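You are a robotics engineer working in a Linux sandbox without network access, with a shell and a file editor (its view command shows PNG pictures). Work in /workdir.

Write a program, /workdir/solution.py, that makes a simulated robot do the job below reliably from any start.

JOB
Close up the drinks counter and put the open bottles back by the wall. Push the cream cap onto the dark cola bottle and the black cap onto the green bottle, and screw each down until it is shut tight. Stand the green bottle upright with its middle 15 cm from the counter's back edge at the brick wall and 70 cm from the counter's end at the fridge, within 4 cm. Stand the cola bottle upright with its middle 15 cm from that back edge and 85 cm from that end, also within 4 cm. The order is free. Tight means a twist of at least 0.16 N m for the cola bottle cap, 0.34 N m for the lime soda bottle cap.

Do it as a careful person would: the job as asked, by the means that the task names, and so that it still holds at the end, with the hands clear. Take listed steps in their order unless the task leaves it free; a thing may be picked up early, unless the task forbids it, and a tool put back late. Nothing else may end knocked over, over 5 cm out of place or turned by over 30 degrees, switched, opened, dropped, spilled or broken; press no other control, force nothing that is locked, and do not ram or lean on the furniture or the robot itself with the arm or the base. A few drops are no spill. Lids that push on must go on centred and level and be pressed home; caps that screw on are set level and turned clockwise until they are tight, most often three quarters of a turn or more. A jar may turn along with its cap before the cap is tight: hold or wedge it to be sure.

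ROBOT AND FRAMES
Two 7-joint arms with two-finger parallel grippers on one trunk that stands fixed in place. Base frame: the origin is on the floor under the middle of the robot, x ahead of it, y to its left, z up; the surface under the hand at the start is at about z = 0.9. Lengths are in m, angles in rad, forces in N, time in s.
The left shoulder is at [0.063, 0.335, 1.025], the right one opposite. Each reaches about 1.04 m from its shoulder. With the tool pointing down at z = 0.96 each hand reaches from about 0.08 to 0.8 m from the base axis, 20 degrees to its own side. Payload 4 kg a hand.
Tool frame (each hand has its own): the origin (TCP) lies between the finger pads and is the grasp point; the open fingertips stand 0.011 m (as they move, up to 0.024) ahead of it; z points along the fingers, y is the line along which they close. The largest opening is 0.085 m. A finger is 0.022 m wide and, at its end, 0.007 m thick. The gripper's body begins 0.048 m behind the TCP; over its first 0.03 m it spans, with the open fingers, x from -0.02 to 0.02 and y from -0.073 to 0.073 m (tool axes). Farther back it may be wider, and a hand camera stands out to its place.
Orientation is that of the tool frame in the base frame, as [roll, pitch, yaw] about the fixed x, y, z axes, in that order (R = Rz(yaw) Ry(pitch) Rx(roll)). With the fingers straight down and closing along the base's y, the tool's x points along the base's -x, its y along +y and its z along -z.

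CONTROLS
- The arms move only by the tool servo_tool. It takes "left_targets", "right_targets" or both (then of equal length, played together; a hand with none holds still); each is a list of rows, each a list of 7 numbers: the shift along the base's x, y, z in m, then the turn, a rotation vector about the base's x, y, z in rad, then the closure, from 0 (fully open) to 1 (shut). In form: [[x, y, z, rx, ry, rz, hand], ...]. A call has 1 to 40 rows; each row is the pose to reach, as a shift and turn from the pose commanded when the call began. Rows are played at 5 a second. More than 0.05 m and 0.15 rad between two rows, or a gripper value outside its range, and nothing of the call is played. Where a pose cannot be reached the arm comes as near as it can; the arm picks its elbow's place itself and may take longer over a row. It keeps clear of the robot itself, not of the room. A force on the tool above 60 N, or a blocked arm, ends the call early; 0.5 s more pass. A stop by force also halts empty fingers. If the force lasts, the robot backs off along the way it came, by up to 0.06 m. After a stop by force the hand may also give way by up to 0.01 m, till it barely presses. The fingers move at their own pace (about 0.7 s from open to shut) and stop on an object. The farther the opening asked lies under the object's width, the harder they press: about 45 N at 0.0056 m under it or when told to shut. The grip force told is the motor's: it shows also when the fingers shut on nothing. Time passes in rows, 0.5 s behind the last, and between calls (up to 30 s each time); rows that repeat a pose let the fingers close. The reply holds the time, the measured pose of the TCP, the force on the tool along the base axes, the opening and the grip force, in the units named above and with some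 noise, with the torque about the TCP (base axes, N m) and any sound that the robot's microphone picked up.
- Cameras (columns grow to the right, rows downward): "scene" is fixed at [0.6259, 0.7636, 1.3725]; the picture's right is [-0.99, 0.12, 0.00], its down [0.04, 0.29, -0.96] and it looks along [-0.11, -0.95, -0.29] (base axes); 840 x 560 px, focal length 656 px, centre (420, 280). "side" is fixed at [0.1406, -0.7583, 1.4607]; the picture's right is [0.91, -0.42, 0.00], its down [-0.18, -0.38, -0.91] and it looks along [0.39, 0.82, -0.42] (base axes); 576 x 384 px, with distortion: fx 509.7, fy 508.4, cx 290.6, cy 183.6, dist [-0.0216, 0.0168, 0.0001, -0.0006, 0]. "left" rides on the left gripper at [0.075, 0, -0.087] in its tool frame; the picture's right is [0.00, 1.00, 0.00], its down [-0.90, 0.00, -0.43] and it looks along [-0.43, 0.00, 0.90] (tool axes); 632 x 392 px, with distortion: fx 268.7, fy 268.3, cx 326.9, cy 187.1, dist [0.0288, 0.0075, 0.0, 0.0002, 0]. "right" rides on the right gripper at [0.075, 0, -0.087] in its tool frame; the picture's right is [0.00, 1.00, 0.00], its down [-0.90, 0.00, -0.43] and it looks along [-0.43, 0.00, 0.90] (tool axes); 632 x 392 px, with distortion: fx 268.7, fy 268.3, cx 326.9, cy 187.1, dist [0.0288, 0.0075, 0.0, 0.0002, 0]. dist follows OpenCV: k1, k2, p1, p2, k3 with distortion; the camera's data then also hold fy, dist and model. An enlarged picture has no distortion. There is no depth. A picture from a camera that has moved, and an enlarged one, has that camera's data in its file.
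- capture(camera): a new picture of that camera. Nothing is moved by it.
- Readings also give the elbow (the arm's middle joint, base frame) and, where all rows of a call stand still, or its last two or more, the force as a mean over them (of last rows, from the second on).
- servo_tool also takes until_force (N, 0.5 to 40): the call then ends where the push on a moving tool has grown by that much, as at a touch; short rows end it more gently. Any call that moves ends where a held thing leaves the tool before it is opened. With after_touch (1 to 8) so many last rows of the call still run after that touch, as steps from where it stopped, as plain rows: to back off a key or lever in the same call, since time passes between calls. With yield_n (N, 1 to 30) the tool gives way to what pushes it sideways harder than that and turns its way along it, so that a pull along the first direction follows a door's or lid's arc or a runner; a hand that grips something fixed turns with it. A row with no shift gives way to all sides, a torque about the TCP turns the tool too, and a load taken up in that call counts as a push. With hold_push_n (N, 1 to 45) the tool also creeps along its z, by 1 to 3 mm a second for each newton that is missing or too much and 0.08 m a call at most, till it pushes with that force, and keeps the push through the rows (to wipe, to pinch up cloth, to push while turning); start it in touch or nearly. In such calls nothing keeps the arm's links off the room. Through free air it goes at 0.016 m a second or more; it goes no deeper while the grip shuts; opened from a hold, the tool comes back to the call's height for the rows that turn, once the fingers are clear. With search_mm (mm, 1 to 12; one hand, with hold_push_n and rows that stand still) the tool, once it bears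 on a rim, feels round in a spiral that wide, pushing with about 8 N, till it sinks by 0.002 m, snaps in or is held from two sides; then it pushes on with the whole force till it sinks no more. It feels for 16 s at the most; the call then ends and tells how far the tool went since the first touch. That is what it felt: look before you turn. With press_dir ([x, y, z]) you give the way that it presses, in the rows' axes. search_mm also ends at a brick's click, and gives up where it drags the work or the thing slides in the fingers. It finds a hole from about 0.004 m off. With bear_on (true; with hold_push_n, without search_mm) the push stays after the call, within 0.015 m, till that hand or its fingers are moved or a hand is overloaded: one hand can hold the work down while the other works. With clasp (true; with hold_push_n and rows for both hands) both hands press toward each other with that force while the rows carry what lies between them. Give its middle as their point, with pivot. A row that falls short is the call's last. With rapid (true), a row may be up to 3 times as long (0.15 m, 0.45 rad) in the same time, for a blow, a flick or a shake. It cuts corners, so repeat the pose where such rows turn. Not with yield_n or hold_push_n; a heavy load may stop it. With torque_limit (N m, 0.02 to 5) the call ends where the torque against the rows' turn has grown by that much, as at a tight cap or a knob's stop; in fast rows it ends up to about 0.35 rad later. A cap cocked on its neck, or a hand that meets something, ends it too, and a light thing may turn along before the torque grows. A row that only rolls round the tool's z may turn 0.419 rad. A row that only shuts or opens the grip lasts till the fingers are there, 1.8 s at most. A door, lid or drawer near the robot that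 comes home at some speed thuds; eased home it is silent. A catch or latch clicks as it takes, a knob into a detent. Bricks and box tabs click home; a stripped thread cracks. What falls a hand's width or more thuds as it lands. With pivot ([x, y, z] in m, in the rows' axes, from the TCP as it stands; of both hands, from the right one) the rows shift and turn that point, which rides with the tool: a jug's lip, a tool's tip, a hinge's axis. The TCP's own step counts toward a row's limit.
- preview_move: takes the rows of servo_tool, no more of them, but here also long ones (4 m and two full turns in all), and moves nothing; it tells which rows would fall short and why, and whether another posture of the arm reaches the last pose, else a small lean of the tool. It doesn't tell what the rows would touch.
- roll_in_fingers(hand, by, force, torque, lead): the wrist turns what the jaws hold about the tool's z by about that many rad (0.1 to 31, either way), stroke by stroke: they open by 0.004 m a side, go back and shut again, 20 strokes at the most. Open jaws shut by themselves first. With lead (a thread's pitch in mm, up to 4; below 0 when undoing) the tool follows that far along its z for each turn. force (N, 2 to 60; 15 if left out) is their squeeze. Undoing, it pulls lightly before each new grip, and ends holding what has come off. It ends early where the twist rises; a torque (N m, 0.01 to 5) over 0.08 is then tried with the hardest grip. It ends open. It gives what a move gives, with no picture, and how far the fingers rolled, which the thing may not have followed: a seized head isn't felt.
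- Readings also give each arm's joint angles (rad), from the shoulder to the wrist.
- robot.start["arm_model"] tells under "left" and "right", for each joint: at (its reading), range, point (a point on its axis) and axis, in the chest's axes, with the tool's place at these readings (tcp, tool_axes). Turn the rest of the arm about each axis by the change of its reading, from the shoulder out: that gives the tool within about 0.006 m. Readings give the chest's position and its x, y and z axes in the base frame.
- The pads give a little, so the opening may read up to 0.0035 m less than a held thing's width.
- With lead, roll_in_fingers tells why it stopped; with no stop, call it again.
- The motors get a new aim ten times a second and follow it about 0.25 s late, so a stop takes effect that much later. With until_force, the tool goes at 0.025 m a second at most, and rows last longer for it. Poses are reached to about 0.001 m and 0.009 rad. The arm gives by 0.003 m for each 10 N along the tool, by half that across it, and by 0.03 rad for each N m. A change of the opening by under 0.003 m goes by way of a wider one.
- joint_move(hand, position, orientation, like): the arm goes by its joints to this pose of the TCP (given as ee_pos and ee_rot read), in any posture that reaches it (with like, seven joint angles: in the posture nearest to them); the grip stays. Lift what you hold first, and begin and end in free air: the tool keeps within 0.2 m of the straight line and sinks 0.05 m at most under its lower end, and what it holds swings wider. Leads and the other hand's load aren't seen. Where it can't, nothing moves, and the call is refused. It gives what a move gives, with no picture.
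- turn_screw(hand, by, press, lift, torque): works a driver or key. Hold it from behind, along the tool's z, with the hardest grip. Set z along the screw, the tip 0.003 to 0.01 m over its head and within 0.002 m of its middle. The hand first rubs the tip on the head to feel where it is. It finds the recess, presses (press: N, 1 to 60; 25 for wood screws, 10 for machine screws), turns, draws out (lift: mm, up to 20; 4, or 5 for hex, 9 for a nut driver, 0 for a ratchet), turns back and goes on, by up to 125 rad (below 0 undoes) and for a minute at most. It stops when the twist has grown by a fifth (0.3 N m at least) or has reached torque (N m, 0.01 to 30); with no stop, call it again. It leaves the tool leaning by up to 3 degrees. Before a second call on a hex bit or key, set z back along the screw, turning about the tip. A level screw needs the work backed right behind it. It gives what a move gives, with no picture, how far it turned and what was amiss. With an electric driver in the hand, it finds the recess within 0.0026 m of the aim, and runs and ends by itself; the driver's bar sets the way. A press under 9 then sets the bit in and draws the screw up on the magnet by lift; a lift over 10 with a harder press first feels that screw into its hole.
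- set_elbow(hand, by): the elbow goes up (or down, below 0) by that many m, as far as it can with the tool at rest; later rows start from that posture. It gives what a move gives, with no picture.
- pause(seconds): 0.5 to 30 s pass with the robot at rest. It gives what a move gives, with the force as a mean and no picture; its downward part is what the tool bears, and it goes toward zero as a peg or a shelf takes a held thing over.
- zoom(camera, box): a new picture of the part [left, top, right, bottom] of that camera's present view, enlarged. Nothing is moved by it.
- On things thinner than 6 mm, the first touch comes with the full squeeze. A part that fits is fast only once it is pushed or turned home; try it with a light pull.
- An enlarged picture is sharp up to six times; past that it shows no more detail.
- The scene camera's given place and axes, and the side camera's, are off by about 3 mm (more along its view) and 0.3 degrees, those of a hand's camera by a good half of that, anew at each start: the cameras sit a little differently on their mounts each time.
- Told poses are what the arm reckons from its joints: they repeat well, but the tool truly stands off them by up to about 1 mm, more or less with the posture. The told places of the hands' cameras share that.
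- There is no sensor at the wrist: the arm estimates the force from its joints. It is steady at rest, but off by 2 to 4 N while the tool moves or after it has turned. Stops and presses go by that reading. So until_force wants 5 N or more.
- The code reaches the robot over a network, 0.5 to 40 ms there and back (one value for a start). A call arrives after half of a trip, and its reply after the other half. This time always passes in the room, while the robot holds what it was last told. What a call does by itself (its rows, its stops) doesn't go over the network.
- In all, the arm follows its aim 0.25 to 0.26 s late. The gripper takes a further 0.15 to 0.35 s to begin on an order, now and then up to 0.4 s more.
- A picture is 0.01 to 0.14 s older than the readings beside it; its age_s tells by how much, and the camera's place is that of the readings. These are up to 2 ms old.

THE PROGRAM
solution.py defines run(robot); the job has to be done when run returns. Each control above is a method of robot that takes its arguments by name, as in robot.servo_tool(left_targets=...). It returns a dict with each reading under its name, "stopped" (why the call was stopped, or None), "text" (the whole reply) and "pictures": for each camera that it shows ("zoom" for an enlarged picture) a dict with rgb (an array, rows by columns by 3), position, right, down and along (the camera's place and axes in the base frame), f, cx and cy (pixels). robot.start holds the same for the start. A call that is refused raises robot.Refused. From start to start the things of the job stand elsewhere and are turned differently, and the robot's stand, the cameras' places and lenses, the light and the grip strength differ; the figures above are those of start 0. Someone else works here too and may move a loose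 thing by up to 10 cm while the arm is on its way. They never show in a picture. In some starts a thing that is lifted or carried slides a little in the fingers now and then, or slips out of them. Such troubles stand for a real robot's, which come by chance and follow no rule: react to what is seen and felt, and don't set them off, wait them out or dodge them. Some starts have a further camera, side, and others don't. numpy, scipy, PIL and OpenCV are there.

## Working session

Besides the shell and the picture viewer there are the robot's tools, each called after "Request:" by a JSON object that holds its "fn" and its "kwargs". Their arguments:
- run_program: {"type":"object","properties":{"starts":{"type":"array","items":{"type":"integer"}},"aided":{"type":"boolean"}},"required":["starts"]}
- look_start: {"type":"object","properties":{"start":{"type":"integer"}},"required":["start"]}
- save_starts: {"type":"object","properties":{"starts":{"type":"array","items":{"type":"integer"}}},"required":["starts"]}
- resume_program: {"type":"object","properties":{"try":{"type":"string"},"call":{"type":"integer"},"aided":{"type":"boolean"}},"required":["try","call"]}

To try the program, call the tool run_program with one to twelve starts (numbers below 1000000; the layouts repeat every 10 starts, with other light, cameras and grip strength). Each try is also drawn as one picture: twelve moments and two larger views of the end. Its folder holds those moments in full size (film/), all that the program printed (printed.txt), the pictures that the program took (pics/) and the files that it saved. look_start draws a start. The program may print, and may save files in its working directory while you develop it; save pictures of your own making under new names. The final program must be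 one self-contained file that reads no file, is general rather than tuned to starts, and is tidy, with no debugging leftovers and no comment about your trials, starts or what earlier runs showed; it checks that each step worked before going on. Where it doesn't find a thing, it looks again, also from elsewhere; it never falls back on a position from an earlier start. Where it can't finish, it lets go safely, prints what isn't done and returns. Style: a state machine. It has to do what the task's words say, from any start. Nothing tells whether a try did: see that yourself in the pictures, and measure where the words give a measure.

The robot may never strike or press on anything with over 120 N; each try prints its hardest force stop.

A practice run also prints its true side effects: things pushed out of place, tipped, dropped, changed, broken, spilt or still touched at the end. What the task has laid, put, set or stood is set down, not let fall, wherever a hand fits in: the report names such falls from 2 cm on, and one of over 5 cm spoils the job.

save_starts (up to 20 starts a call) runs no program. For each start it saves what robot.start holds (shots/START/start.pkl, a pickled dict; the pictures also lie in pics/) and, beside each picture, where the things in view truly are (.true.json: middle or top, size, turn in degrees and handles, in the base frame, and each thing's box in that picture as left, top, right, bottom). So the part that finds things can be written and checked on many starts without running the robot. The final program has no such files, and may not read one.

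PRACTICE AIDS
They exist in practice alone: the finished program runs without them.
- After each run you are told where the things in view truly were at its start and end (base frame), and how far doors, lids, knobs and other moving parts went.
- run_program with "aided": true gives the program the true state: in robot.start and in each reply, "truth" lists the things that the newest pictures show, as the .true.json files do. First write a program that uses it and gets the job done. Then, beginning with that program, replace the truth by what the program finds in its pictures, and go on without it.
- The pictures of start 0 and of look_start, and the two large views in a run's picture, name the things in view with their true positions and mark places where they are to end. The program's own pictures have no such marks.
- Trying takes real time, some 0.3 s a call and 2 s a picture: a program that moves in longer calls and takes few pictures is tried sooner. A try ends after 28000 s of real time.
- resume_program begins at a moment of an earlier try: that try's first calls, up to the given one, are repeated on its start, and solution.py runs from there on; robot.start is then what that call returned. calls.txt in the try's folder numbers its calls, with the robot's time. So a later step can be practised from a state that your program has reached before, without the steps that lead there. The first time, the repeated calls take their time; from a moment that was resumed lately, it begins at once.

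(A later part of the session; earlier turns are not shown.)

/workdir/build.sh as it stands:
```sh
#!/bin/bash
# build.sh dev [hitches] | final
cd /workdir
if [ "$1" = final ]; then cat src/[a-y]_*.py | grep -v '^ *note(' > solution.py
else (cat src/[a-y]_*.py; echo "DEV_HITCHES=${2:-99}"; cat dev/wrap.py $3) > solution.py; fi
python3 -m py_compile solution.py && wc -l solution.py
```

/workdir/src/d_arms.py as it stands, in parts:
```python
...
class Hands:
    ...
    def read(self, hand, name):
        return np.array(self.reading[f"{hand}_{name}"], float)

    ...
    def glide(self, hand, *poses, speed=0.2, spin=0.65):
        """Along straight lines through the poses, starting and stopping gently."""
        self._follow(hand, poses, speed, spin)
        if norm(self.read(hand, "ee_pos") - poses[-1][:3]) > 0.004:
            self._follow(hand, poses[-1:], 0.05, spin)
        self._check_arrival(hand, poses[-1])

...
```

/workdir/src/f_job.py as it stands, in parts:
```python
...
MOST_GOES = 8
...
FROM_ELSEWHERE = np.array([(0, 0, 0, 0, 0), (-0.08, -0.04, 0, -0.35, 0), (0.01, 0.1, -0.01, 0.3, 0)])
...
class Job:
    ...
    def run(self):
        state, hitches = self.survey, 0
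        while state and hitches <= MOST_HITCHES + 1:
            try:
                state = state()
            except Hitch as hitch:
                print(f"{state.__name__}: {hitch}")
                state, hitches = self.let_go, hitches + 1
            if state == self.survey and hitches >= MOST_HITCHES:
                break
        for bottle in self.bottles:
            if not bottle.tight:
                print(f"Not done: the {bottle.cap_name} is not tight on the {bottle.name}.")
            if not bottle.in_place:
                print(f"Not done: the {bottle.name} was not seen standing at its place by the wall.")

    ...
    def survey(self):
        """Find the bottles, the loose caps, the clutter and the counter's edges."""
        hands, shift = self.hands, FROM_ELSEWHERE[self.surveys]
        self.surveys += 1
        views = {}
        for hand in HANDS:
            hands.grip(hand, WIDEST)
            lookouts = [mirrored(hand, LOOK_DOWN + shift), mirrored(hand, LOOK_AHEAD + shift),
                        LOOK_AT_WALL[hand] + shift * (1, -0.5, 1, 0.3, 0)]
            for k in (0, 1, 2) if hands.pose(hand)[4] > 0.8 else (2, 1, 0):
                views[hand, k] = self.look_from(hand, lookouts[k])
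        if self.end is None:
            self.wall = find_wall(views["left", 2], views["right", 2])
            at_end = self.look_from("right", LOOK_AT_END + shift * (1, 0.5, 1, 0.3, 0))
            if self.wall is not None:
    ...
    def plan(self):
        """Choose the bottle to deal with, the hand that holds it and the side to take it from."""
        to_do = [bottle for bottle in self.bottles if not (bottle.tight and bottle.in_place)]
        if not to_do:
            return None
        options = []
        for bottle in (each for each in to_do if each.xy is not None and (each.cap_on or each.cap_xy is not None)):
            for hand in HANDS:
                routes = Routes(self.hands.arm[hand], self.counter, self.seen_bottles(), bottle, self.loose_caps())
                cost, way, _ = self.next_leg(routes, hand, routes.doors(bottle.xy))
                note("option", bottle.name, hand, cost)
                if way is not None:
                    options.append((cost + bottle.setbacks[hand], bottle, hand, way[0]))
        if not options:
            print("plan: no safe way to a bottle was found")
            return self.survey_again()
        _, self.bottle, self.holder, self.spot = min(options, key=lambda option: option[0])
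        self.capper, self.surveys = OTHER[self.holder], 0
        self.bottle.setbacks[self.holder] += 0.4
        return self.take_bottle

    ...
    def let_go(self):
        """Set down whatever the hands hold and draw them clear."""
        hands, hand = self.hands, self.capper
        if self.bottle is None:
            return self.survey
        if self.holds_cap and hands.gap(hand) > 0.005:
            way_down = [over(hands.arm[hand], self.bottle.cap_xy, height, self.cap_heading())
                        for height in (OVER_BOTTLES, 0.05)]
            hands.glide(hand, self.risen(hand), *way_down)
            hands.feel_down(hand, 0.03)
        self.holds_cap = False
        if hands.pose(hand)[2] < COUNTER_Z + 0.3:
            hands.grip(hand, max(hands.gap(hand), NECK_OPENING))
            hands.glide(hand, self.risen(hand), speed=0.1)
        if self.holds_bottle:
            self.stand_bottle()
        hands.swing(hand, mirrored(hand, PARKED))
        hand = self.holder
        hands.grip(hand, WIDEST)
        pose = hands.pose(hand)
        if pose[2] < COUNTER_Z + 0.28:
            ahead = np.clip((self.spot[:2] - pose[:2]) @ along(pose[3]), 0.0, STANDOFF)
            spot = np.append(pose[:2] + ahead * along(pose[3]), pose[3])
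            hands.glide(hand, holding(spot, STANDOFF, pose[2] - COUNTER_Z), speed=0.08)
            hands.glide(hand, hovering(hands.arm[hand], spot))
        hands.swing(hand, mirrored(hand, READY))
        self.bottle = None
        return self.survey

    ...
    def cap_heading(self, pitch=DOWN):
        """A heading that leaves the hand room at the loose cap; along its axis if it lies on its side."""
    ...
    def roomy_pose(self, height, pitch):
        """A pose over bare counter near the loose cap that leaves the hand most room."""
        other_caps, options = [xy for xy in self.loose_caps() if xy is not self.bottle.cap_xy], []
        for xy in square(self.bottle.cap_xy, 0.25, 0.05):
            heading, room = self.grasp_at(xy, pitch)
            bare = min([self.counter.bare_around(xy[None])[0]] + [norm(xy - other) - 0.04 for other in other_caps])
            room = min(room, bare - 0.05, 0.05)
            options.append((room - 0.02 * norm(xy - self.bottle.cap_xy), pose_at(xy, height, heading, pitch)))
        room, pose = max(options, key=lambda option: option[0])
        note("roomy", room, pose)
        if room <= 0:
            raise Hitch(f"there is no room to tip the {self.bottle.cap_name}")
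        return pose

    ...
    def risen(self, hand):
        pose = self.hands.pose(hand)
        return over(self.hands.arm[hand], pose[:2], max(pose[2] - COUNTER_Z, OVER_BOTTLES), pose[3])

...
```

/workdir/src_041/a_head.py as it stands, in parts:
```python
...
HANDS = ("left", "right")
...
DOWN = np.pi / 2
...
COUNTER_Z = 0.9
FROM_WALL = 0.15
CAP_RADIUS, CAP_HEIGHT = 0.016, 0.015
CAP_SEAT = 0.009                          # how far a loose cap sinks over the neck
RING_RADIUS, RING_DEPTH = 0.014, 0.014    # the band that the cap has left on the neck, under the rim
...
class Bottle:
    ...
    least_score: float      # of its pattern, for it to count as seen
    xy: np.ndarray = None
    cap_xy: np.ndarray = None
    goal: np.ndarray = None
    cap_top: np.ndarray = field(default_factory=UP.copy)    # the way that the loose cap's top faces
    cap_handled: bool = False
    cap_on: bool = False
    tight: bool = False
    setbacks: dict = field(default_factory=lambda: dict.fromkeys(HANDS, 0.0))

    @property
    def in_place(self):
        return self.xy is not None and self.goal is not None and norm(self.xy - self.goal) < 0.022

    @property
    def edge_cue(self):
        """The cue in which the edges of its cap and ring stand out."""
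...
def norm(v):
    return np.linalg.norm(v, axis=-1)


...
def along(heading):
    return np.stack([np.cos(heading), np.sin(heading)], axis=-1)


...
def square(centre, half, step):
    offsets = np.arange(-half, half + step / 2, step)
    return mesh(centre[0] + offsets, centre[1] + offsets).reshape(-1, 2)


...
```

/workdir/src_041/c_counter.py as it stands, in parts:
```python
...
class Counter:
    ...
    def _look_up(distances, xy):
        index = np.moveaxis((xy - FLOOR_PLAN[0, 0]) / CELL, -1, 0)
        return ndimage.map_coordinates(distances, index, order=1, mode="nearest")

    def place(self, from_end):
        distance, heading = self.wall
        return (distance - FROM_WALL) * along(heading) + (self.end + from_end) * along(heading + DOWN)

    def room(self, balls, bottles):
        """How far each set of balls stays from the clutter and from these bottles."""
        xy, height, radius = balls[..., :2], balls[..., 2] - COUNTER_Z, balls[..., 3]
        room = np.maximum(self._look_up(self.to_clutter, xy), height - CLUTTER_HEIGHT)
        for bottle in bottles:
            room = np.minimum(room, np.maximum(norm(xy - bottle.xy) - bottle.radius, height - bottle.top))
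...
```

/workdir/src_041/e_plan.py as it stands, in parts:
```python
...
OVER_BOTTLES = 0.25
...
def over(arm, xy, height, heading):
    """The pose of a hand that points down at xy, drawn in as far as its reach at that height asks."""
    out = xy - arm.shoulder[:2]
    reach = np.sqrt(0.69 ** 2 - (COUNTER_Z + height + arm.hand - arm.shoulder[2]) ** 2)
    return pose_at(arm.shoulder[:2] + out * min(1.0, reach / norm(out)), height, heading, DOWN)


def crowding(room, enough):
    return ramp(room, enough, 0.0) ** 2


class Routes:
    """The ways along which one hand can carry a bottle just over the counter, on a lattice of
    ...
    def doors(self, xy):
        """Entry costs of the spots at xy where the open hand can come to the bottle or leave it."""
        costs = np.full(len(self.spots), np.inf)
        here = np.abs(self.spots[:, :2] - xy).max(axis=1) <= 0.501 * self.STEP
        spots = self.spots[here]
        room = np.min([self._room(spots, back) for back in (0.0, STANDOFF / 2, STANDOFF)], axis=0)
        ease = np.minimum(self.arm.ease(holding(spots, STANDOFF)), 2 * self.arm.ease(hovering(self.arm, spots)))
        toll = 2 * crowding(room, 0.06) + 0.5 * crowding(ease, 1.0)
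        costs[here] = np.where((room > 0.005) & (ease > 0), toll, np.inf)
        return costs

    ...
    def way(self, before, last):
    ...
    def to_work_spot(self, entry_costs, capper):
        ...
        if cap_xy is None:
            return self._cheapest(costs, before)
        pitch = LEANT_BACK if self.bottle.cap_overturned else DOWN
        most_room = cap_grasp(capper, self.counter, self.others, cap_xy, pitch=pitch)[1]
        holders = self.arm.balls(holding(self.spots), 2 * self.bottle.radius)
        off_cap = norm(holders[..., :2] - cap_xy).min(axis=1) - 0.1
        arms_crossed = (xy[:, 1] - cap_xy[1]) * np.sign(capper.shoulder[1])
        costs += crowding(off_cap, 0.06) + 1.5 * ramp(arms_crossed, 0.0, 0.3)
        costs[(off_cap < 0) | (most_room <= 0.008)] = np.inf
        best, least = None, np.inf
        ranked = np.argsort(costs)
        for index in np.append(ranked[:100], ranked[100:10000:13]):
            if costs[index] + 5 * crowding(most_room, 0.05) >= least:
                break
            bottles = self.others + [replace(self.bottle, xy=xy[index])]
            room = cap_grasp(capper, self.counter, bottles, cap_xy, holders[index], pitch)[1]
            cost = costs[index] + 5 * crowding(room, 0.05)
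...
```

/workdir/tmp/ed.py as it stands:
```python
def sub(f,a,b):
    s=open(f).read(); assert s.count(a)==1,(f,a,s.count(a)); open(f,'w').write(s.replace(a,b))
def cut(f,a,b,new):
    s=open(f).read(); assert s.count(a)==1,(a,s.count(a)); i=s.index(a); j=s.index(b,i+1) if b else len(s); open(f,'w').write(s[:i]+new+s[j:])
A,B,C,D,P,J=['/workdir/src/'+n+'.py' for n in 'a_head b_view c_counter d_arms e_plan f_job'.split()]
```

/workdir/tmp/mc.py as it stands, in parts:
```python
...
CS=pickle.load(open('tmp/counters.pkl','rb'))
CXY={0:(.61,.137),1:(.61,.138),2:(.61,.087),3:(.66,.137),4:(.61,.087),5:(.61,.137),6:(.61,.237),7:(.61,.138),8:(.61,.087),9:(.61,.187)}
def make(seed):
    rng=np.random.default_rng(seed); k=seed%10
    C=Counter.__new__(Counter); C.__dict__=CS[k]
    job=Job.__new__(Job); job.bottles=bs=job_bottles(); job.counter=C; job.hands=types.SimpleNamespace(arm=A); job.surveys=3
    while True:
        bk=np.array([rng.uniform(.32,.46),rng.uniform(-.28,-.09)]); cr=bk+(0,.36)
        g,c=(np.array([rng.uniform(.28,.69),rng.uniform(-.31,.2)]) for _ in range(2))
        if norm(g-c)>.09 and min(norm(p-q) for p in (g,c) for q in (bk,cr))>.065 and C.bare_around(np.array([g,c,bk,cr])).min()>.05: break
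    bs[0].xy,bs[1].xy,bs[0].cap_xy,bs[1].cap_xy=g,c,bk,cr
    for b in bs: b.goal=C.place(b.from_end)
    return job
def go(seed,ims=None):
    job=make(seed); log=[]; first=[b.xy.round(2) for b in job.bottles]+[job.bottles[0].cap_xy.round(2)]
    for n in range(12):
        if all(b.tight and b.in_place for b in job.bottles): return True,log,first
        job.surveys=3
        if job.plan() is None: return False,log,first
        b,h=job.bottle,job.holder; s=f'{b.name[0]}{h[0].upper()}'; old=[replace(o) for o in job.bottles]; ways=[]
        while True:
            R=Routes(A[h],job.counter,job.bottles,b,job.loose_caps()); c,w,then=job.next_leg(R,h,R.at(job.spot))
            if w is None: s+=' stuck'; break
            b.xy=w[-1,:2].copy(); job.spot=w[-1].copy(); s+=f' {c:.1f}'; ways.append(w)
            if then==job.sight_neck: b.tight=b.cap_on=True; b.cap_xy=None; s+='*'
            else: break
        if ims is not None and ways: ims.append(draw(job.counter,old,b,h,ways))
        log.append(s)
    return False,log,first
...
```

View /workdir/tmp/wb.png

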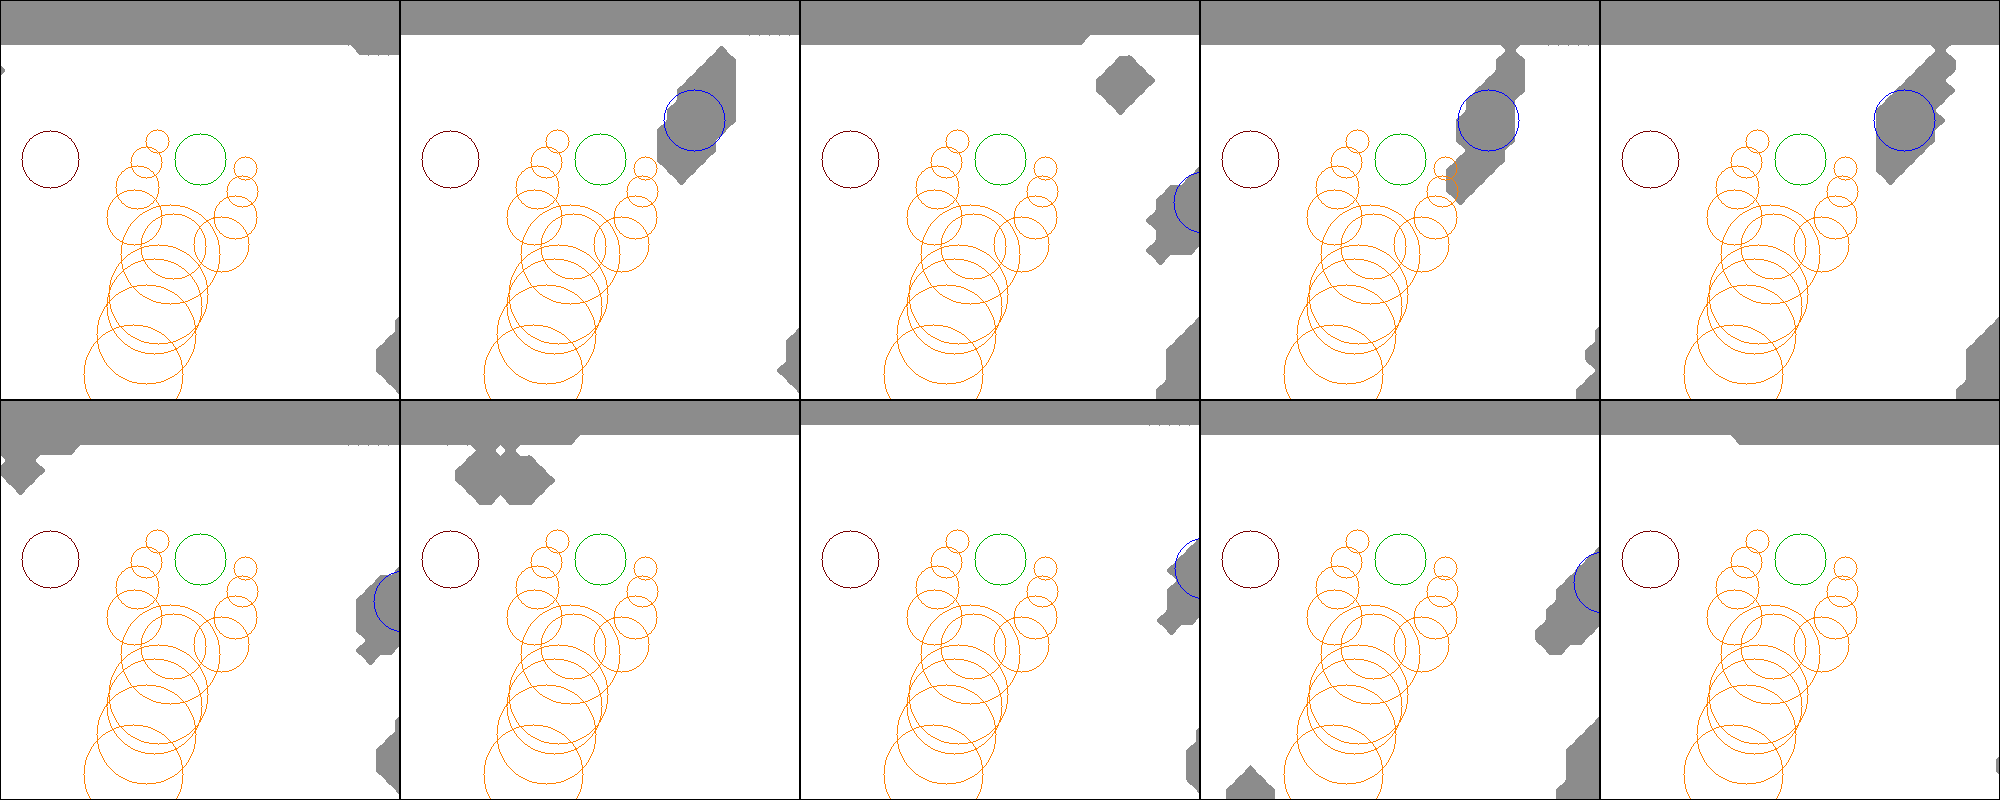

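```bash
cd /workdir; python3 - <<'E'
exec(open('/workdir/tmp/ed.py').read())
sub(C,'''    def place(self, from_end):
        distance, heading = self.wall
        return (distance - FROM_WALL) * along(heading) + (self.end + from_end) * along(heading + DOWN)
''','''    def place(self, from_end):
        """The place by the wall that is asked for, or a little aside of it if the hand needs the room."""
        distance, heading = self.wall
        asked = (distance - FROM_WALL) * along(heading) + (self.end + from_end) * along(heading + DOWN)
        spots = square(asked, PLACE_SLACK, 0.003)
        room = np.minimum(self._look_up(self.to_clutter, spots - 0.015 * along(heading)), 0.085)
        aside = norm(spots - asked)
        return spots[np.argmax(room - 0.3 * aside - (aside > PLACE_SLACK))]
''')
sub(A,"FROM_WALL = 0.15\n","FROM_WALL = 0.15\nPLACE_SLACK = 0.018                       # how much of the 4 cm allowed may be used to keep clear of things\n")
sub(P,'''        """Entry costs of the spots at xy where the open hand can come to the bottle or leave it."""
        costs = np.full(len(self.spots), np.inf)
        here = np.abs(self.spots[:, :2] - xy).max(axis=1) <= 0.501 * self.STEP
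        spots = self.spots[here]
''','''        """Entry costs of the spots next to xy with whose heading the open hand can come to a bottle there."""
        costs = np.full(len(self.spots), np.inf)
        apart = norm(self.spots[:, :2] - xy)
        here = apart < 1.45 * self.STEP
        spots = self.spots[here]
        spots[:, :2] = xy
''')
sub(P,"toll = 2 * crowding(room, 0.06) + 0.5 * crowding(ease, 1.0)","toll = 2 * crowding(room, 0.06) + 0.5 * crowding(ease, 1.0) + 10 * apart[here]")
sub(J,"options.append((cost + bottle.setbacks[hand], bottle, hand, way[0]))","options.append((cost + bottle.setbacks[hand], bottle, hand, np.append(bottle.xy, way[0, 2])))")
sub(J,'''        for bottle in self.bottles:
            bottle.goal = self.counter.place''','''        for bottle in (each for each in self.bottles if not each.in_place):
            bottle.goal = self.counter.place''')
sub(P,"costs[(off_cap < 0) | (most_room <= 0.008)] = np.inf","costs[(off_cap < 0) | (most_room <= 0.008) | (cap_xy[0] < self.counter.front)] = np.inf")
E
export OMP_NUM_THREADS=1 OPENBLAS_NUM_THREADS=1; (timeout 560 python3 tmp/mc.py 0 150 > tmp/mc0.txt &  timeout 560 python3 tmp/mc.py 150 300 > tmp/mc1.txt; wait); cat tmp/mc0.txt tmp/mc1.txt | awk '{print $2,$3}' | sort | uniq -c; grep -h -E "FAIL|OK [4-9]|stuck" tmp/mc?.txt | head -20; grep -h "survey.*bottle \[ *0\.[89]" runs/03[19]*/log.txt runs/040*/log.txt | sed 's/.*survey //; s/\[.*ERRmm//' | sort | uniq | tr -s ' ' | tr '\n' ';' | sed 's/ bottle//g' | cut -c1-1800
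```

```text
      1 FAIL 2
    197 OK 2
     51 OK 3
      6 OK 4
      5 OK 5
      1 no safe
28 OK 4 gR 3.5 | gL 3.3* 3.0 | cL 3.6 | cR 2.7* 1.8 [ 0.67 -0.13] [ 0.35 -0.04] [ 0.43 -0.27]
40 OK 5 gL 3.1 | cL 4.2 | gL 1.1* 0.5 | cL 3.2 | cR 1.3* 0.6 [0.53 0.06] [ 0.33 -0.25] [ 0.39 -0.22]
68 OK 5 cL 3.4 | gL 3.8 | cR 4.3* 3.3 | cL 2.0 | gL 1.2* 1.0 [ 0.53 -0.22] [0.35 0.07] [ 0.34 -0.18]
86 FAIL 2 gL 3.4 | cL 3.9* 0.9 [ 0.45 -0.14] [ 0.34 -0.17] [ 0.45 -0.25]
95 OK 4 gL 3.1 | cL 3.9 | cR 1.0* 1.0 | gL 0.9* 0.6 [ 0.61 -0.1 ] [ 0.39 -0.06] [ 0.34 -0.13]
169 OK 4 gL 3.2 | cL 4.2 | gL 0.9* 0.7 | cR 1.0* 0.5 [0.47 0.05] [ 0.36 -0.21] [ 0.39 -0.14]
189 OK 5 gL 3.2 | cL 4.4 | gL 1.0* 0.6 | cL 3.2 | cR 1.7* 0.6 [0.47 0.11] [ 0.34 -0.3 ] [ 0.39 -0.25]
203 OK 4 gL 3.2 | cL 4.3 | cR 1.8* 0.8 | gL 2.4* 2.2 [0.57 0.14] [ 0.36 -0.25] [ 0.41 -0.2 ]
206 OK 5 gL 3.1 | cL 4.1 | gL 1.5* 0.9 | cL 3.2 | cR 1.9* 0.7 [ 0.52 -0.  ] [ 0.39 -0.17] [ 0.38 -0.25]
221 OK 5 gL 3.2 | cL 4.2 | gL 1.4* 1.0 | cL 3.2 | cR 1.3* 0.7 [ 0.48 -0.03] [ 0.3  -0.28] [ 0.36 -0.24]
256 OK 4 gL 3.2 | cL 4.2 | gL 2.5* 1.4 | cR 0.9* 0.7 [ 0.69 -0.07] [ 0.34 -0.13] [ 0.42 -0.09]
271 OK 4 gL 3.3 | gL 3.5* 1.3 | cL 3.3 | cR 0.9* 0.6 [ 0.53 -0.18] [ 0.36 -0.05] [ 0.43 -0.12]
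cola [ 0.2 -0.6];cola [ 0.2 -1.7];cola [ 0.2 -1.8];cola [ 0.5 -1. ];cola [ 0.6 -0.1];cola [ 0.7 -0.2];cola [ 0.8 -0.2];cola [ 0.9 -0.5];cola [ 1.3 -0.4];cola [ 5.9 -1.2];cola [ 7.4 -1.8];cola [-0.1 -1. ];cola [-0.4 -0.8];cola [-0.4 -0.9];cola [-0.5 1.9];cola [-0.7 2.9];cola [-0.7 -0.5];cola [-0.9 -0.4];cola [-0.9 -0.8];cola [-1. 1.9];cola [-1.1 -0.4];cola [-1.1 -0.6];cola [-1.2 2.7];cola [-1.5 0.6];cola [-1.6 -0.5];cola [-1.6 -0.6];cola [-1.7 0.3];cola [-1.8 5.4];cola [-2. 5.3];cola [-2.1 -0.1];cola [-2.2 -0.3];cola [-2.3 0.3];cola [1. 0.4];cola [1.2 0.7];cola [1.4 0.7];cola [1.5 1. ];cola [1.8 0.9];cola [1.9 1.6];cola [2.6 1.4];cola [2.6 1.7];cola [3.2 1.4];green [ 1.7 -1.3];green [ 1.9 -1.7];green [ 2. -1.9];green [ 2.1 -2.2];green [ 2.2 -2.1];green [ 2.5 -2. ];green [ 2.5 -2.2];green [ 2.7 -2. ];green [ 3.2 -2. ];green [ 3.2 -2.3];green [-0. 4.];green [-0.1 3.9];green [-0.1 4.3];green [-0.2 4.2];green [-0.3 1. ];green [-0.3 4. ];green [-0.3 4.2];green [-0.3 4.6];green [-0.4 3.9];green [-0.5 4.1];green [-0.6 1.5];green [-0.6 1.6];green [-0.7 4.6];green [-2. 3.1];green [-2.2 3.2];green [-2.2 -0.5];green [-2.4 5.4];green [-2.5 5.5];green [-2.6 5.8];green [-2.7 3.7];green [-2.7 5.5];green [-2.7 5.7];green [-2.7 -0.5];green [-2.8 3.7];green [-2.8 5.4];green [-2.8 -0.8];green [-2.9 3.5];green [-2.9 -0.5];green [-3. 0.5];green [-3. 0.8];green [-3.3 0.3];green [-3.3 0.6];green [-3.4 0.7];green [-3.8 0.9];green [-52.3 -44.6];green [-54.4 -44.3];green [-54.4 -44.5];green [-54.6 -47.4];green [-54.7 -47.6];green [-54.9 -47.4];green [0. 1.5];green [0.3 0.6];green [0.3 0.8];green [0.3 3.6];green [0.4 0.7];green [0.4 4.2];green [0.5 0.7];green [0.5 0.8];green [0.5 4.8];green [0.6 0.8];green [0.7 0.6];green [0.7 4.5];
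```

```bash
cd /workdir; python3 - <<'E'
exec(open('/workdir/tmp/ed.py').read())
sub(J,"FROM_ELSEWHERE[self.surveys]","FROM_ELSEWHERE[self.surveys % len(FROM_ELSEWHERE)]")
sub(J,'''            way_down = [over(hands.arm[hand], self.bottle.cap_xy, height, self.cap_heading())
                        for height in (OVER_BOTTLES, 0.05)]
            hands.glide(hand, self.risen(hand), *way_down)
''','''            put = self.roomy_pose(0.05, DOWN)
            hands.glide(hand, self.risen(hand), over(hands.arm[hand], put[:2], OVER_BOTTLES, put[3]), put)
''')
sub(J,"there is no room to tip the {self.bottle.cap_name}","there is no room to put the {self.bottle.cap_name} down")
sub(J,'''            for hand in HANDS:
                routes = Routes(''','''            for hand in (each for each in HANDS if bottle.takes[each] < MOST_GOES):
                routes = Routes(''')
sub(J,"cost + bottle.setbacks[hand]","cost + 0.4 * bottle.takes[hand]")
sub(J,"self.bottle.setbacks[self.holder] += 0.4","self.bottle.takes[self.holder] += 1")
sub(A,"    setbacks: dict = field(default_factory=lambda: dict.fromkeys(HANDS, 0.0))","    takes: dict = field(default_factory=lambda: dict.fromkeys(HANDS, 0))    # how often each hand went for it")
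s=open('tmp/mc.py').read()
s=s.replace("C.__dict__=CS[k]","""C.__dict__=dict(CS[k]); sh=np.zeros(2)
    if seed>=1000:
        sh=np.array([rng.choice([.61,.66,.71]),rng.choice([-.013,.037,.237,.287])])-CXY[k]; n=np.round(sh*100)
        C.to_clutter,C.to_lids=(ndimage.shift(a,n,order=0,mode='nearest') for a in (C.to_clutter,C.to_lids)); C.wall=C.wall+(sh[0],0); C.end+=sh[1]; C.front+=sh[0]""")
s=s.replace("[job.bottles[0].cap_xy.round(2)]","[job.bottles[0].cap_xy.round(2),job.bottles[0].goal.round(2)]")
open('tmp/mc.py','w').write(s)
E
export OMP_NUM_THREADS=1 OPENBLAS_NUM_THREADS=1; (timeout 500 python3 tmp/mc.py 1000 1100 > tmp/mc0.txt &  timeout 500 python3 tmp/mc.py 1100 1200 > tmp/mc1.txt; wait); cat tmp/mc0.txt tmp/mc1.txt | awk '{print $2,$3}' | sort | uniq -c; grep -h -E "FAIL|OK [6-9]|stuck" tmp/mc?.txt | head -20; grep -l "survey green.*ERRmm \[-5[24]" runs/*/log.txt
```

```text
      1 FAIL 2
      2 FAIL 3
     45 OK 2
     32 OK 3
     75 OK 4
      9 OK 5
      4 OK 6
      3 no safe
1008 OK 6 cL 3.3 | gL 3.9 | cR 2.3* 1.8 | gR 3.2 | gL 4.1* 3.2 | gR 0.7 [ 0.43 -0.21] [ 0.36 -0.1 ] [ 0.32 -0.23] [ 0.95 -0.26]
1025 FAIL 3 cL 3.9 | cR 5.6* stuck | cL 0.5 [0.61 0.02] [0.61 0.2 ] [ 0.37 -0.24] [0.99 0.03]
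1048 OK 5 cL 3.6 | gL 3.5 | cR 4.1* stuck | cL 2.2 | gL 1.9* 1.2 [ 0.57 -0.08] [0.55 0.02] [ 0.43 -0.1 ] [ 1.   -0.02]
1051 FAIL 2 gL 3.1 | cL 4.1* 0.8 [0.5  0.04] [ 0.35 -0.16] [ 0.43 -0.23] [0.9  0.04]
1058 OK 4 cL 3.4 | gL 4.0* stuck | gR 0.8 | cR 2.4* 1.7 [ 0.46 -0.11] [ 0.5  -0.03] [ 0.44 -0.27] [ 1.   -0.27]
1068 OK 3 cR 4.1* stuck | cL 2.1 | gL 1.1* 0.7 [0.61 0.01] [0.46 0.08] [ 0.43 -0.1 ] [0.9  0.04]
1081 OK 6 cR 3.3 | gR 4.1 | cR 1.8* 0.7 | gL 3.3 | gL 4.2* 3.2 | gR 1.8 [0.38 0.16] [0.37 0.03] [ 0.45 -0.22] [ 0.96 -0.21]
1118 OK 6 cL 3.1 | cR 4.3* 3.2 | cL 2.3 | gL 3.3 | gL 4.2* 3.2 | gR 0.6 [ 0.69 -0.21] [0.65 0.06] [ 0.38 -0.22] [ 1.   -0.22]
1124 OK 6 cL 3.2 | gL 3.9 | cR 3.3* 2.5 | gR 3.2 | gL 4.1* 3.2 | gR 1.2 [ 0.47 -0.22] [0.47 0.01] [ 0.38 -0.27] [ 0.99 -0.26]
1143 FAIL 3 gL 3.2 | cL 4.1 | cL 6.1* 0.8 [0.52 0.18] [ 0.43 -0.13] [ 0.37 -0.22] [0.89 0.05]
runs/031_start26/log.txt
```

```bash
cd /workdir; grep -E "T lime soda bottle \[|survey green|PRINT|# way" runs/031_start26/log.txt | sed 's/^ *//' | cut -c1-110 | tail -22; ./build.sh dev
```

```text
# survey green bottle [0.8006 0.0415] 0.0551 ERRmm [-54.4 -44.5]
PRINT survey: not found: green bottle
# survey green bottle [0.7987 0.0377] 0.0803 ERRmm [-56.3 -48.3]
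PRINT survey: not found: green bottle
# way [ 0.6408  0.1535 -0.75  ] [ 0.5808 -0.0065 -0.75  ] 9
# survey green bottle [0.8003 0.0384] 0.0959 ERRmm [-54.7 -47.6]
PRINT survey: not found: green bottle
# survey green bottle [0.8006 0.0417] 0.0555 ERRmm [-54.4 -44.3]
PRINT survey: not found: green bottle
# survey green bottle [0.7984 0.0378] 0.0796 ERRmm [-56.6 -48.2]
PRINT survey: not found: green bottle
# way [0.5542 0.0194 0.15  ] [0.4742 0.0194 0.15  ] 5
# way [0.4756 0.0197 0.15  ] [ 0.5756 -0.0003  0.15  ] 6
# survey green bottle [0.8001 0.0386] 0.0963 ERRmm [-54.9 -47.4]
PRINT survey: not found: green bottle
# survey green bottle [0.8027 0.0414] 0.057 ERRmm [-52.3 -44.6]
PRINT survey: not found: green bottle
# survey green bottle [0.7983 0.0374] 0.0816 ERRmm [-56.7 -48.6]
PRINT survey: not found: green bottle
PRINT plan: no safe way to a bottle was found
PRINT Not done: the green bottle was not seen standing at its place by the wall.
PRINT Not done: the cola bottle was not seen standing at its place by the wall.
1555 solution.py
```

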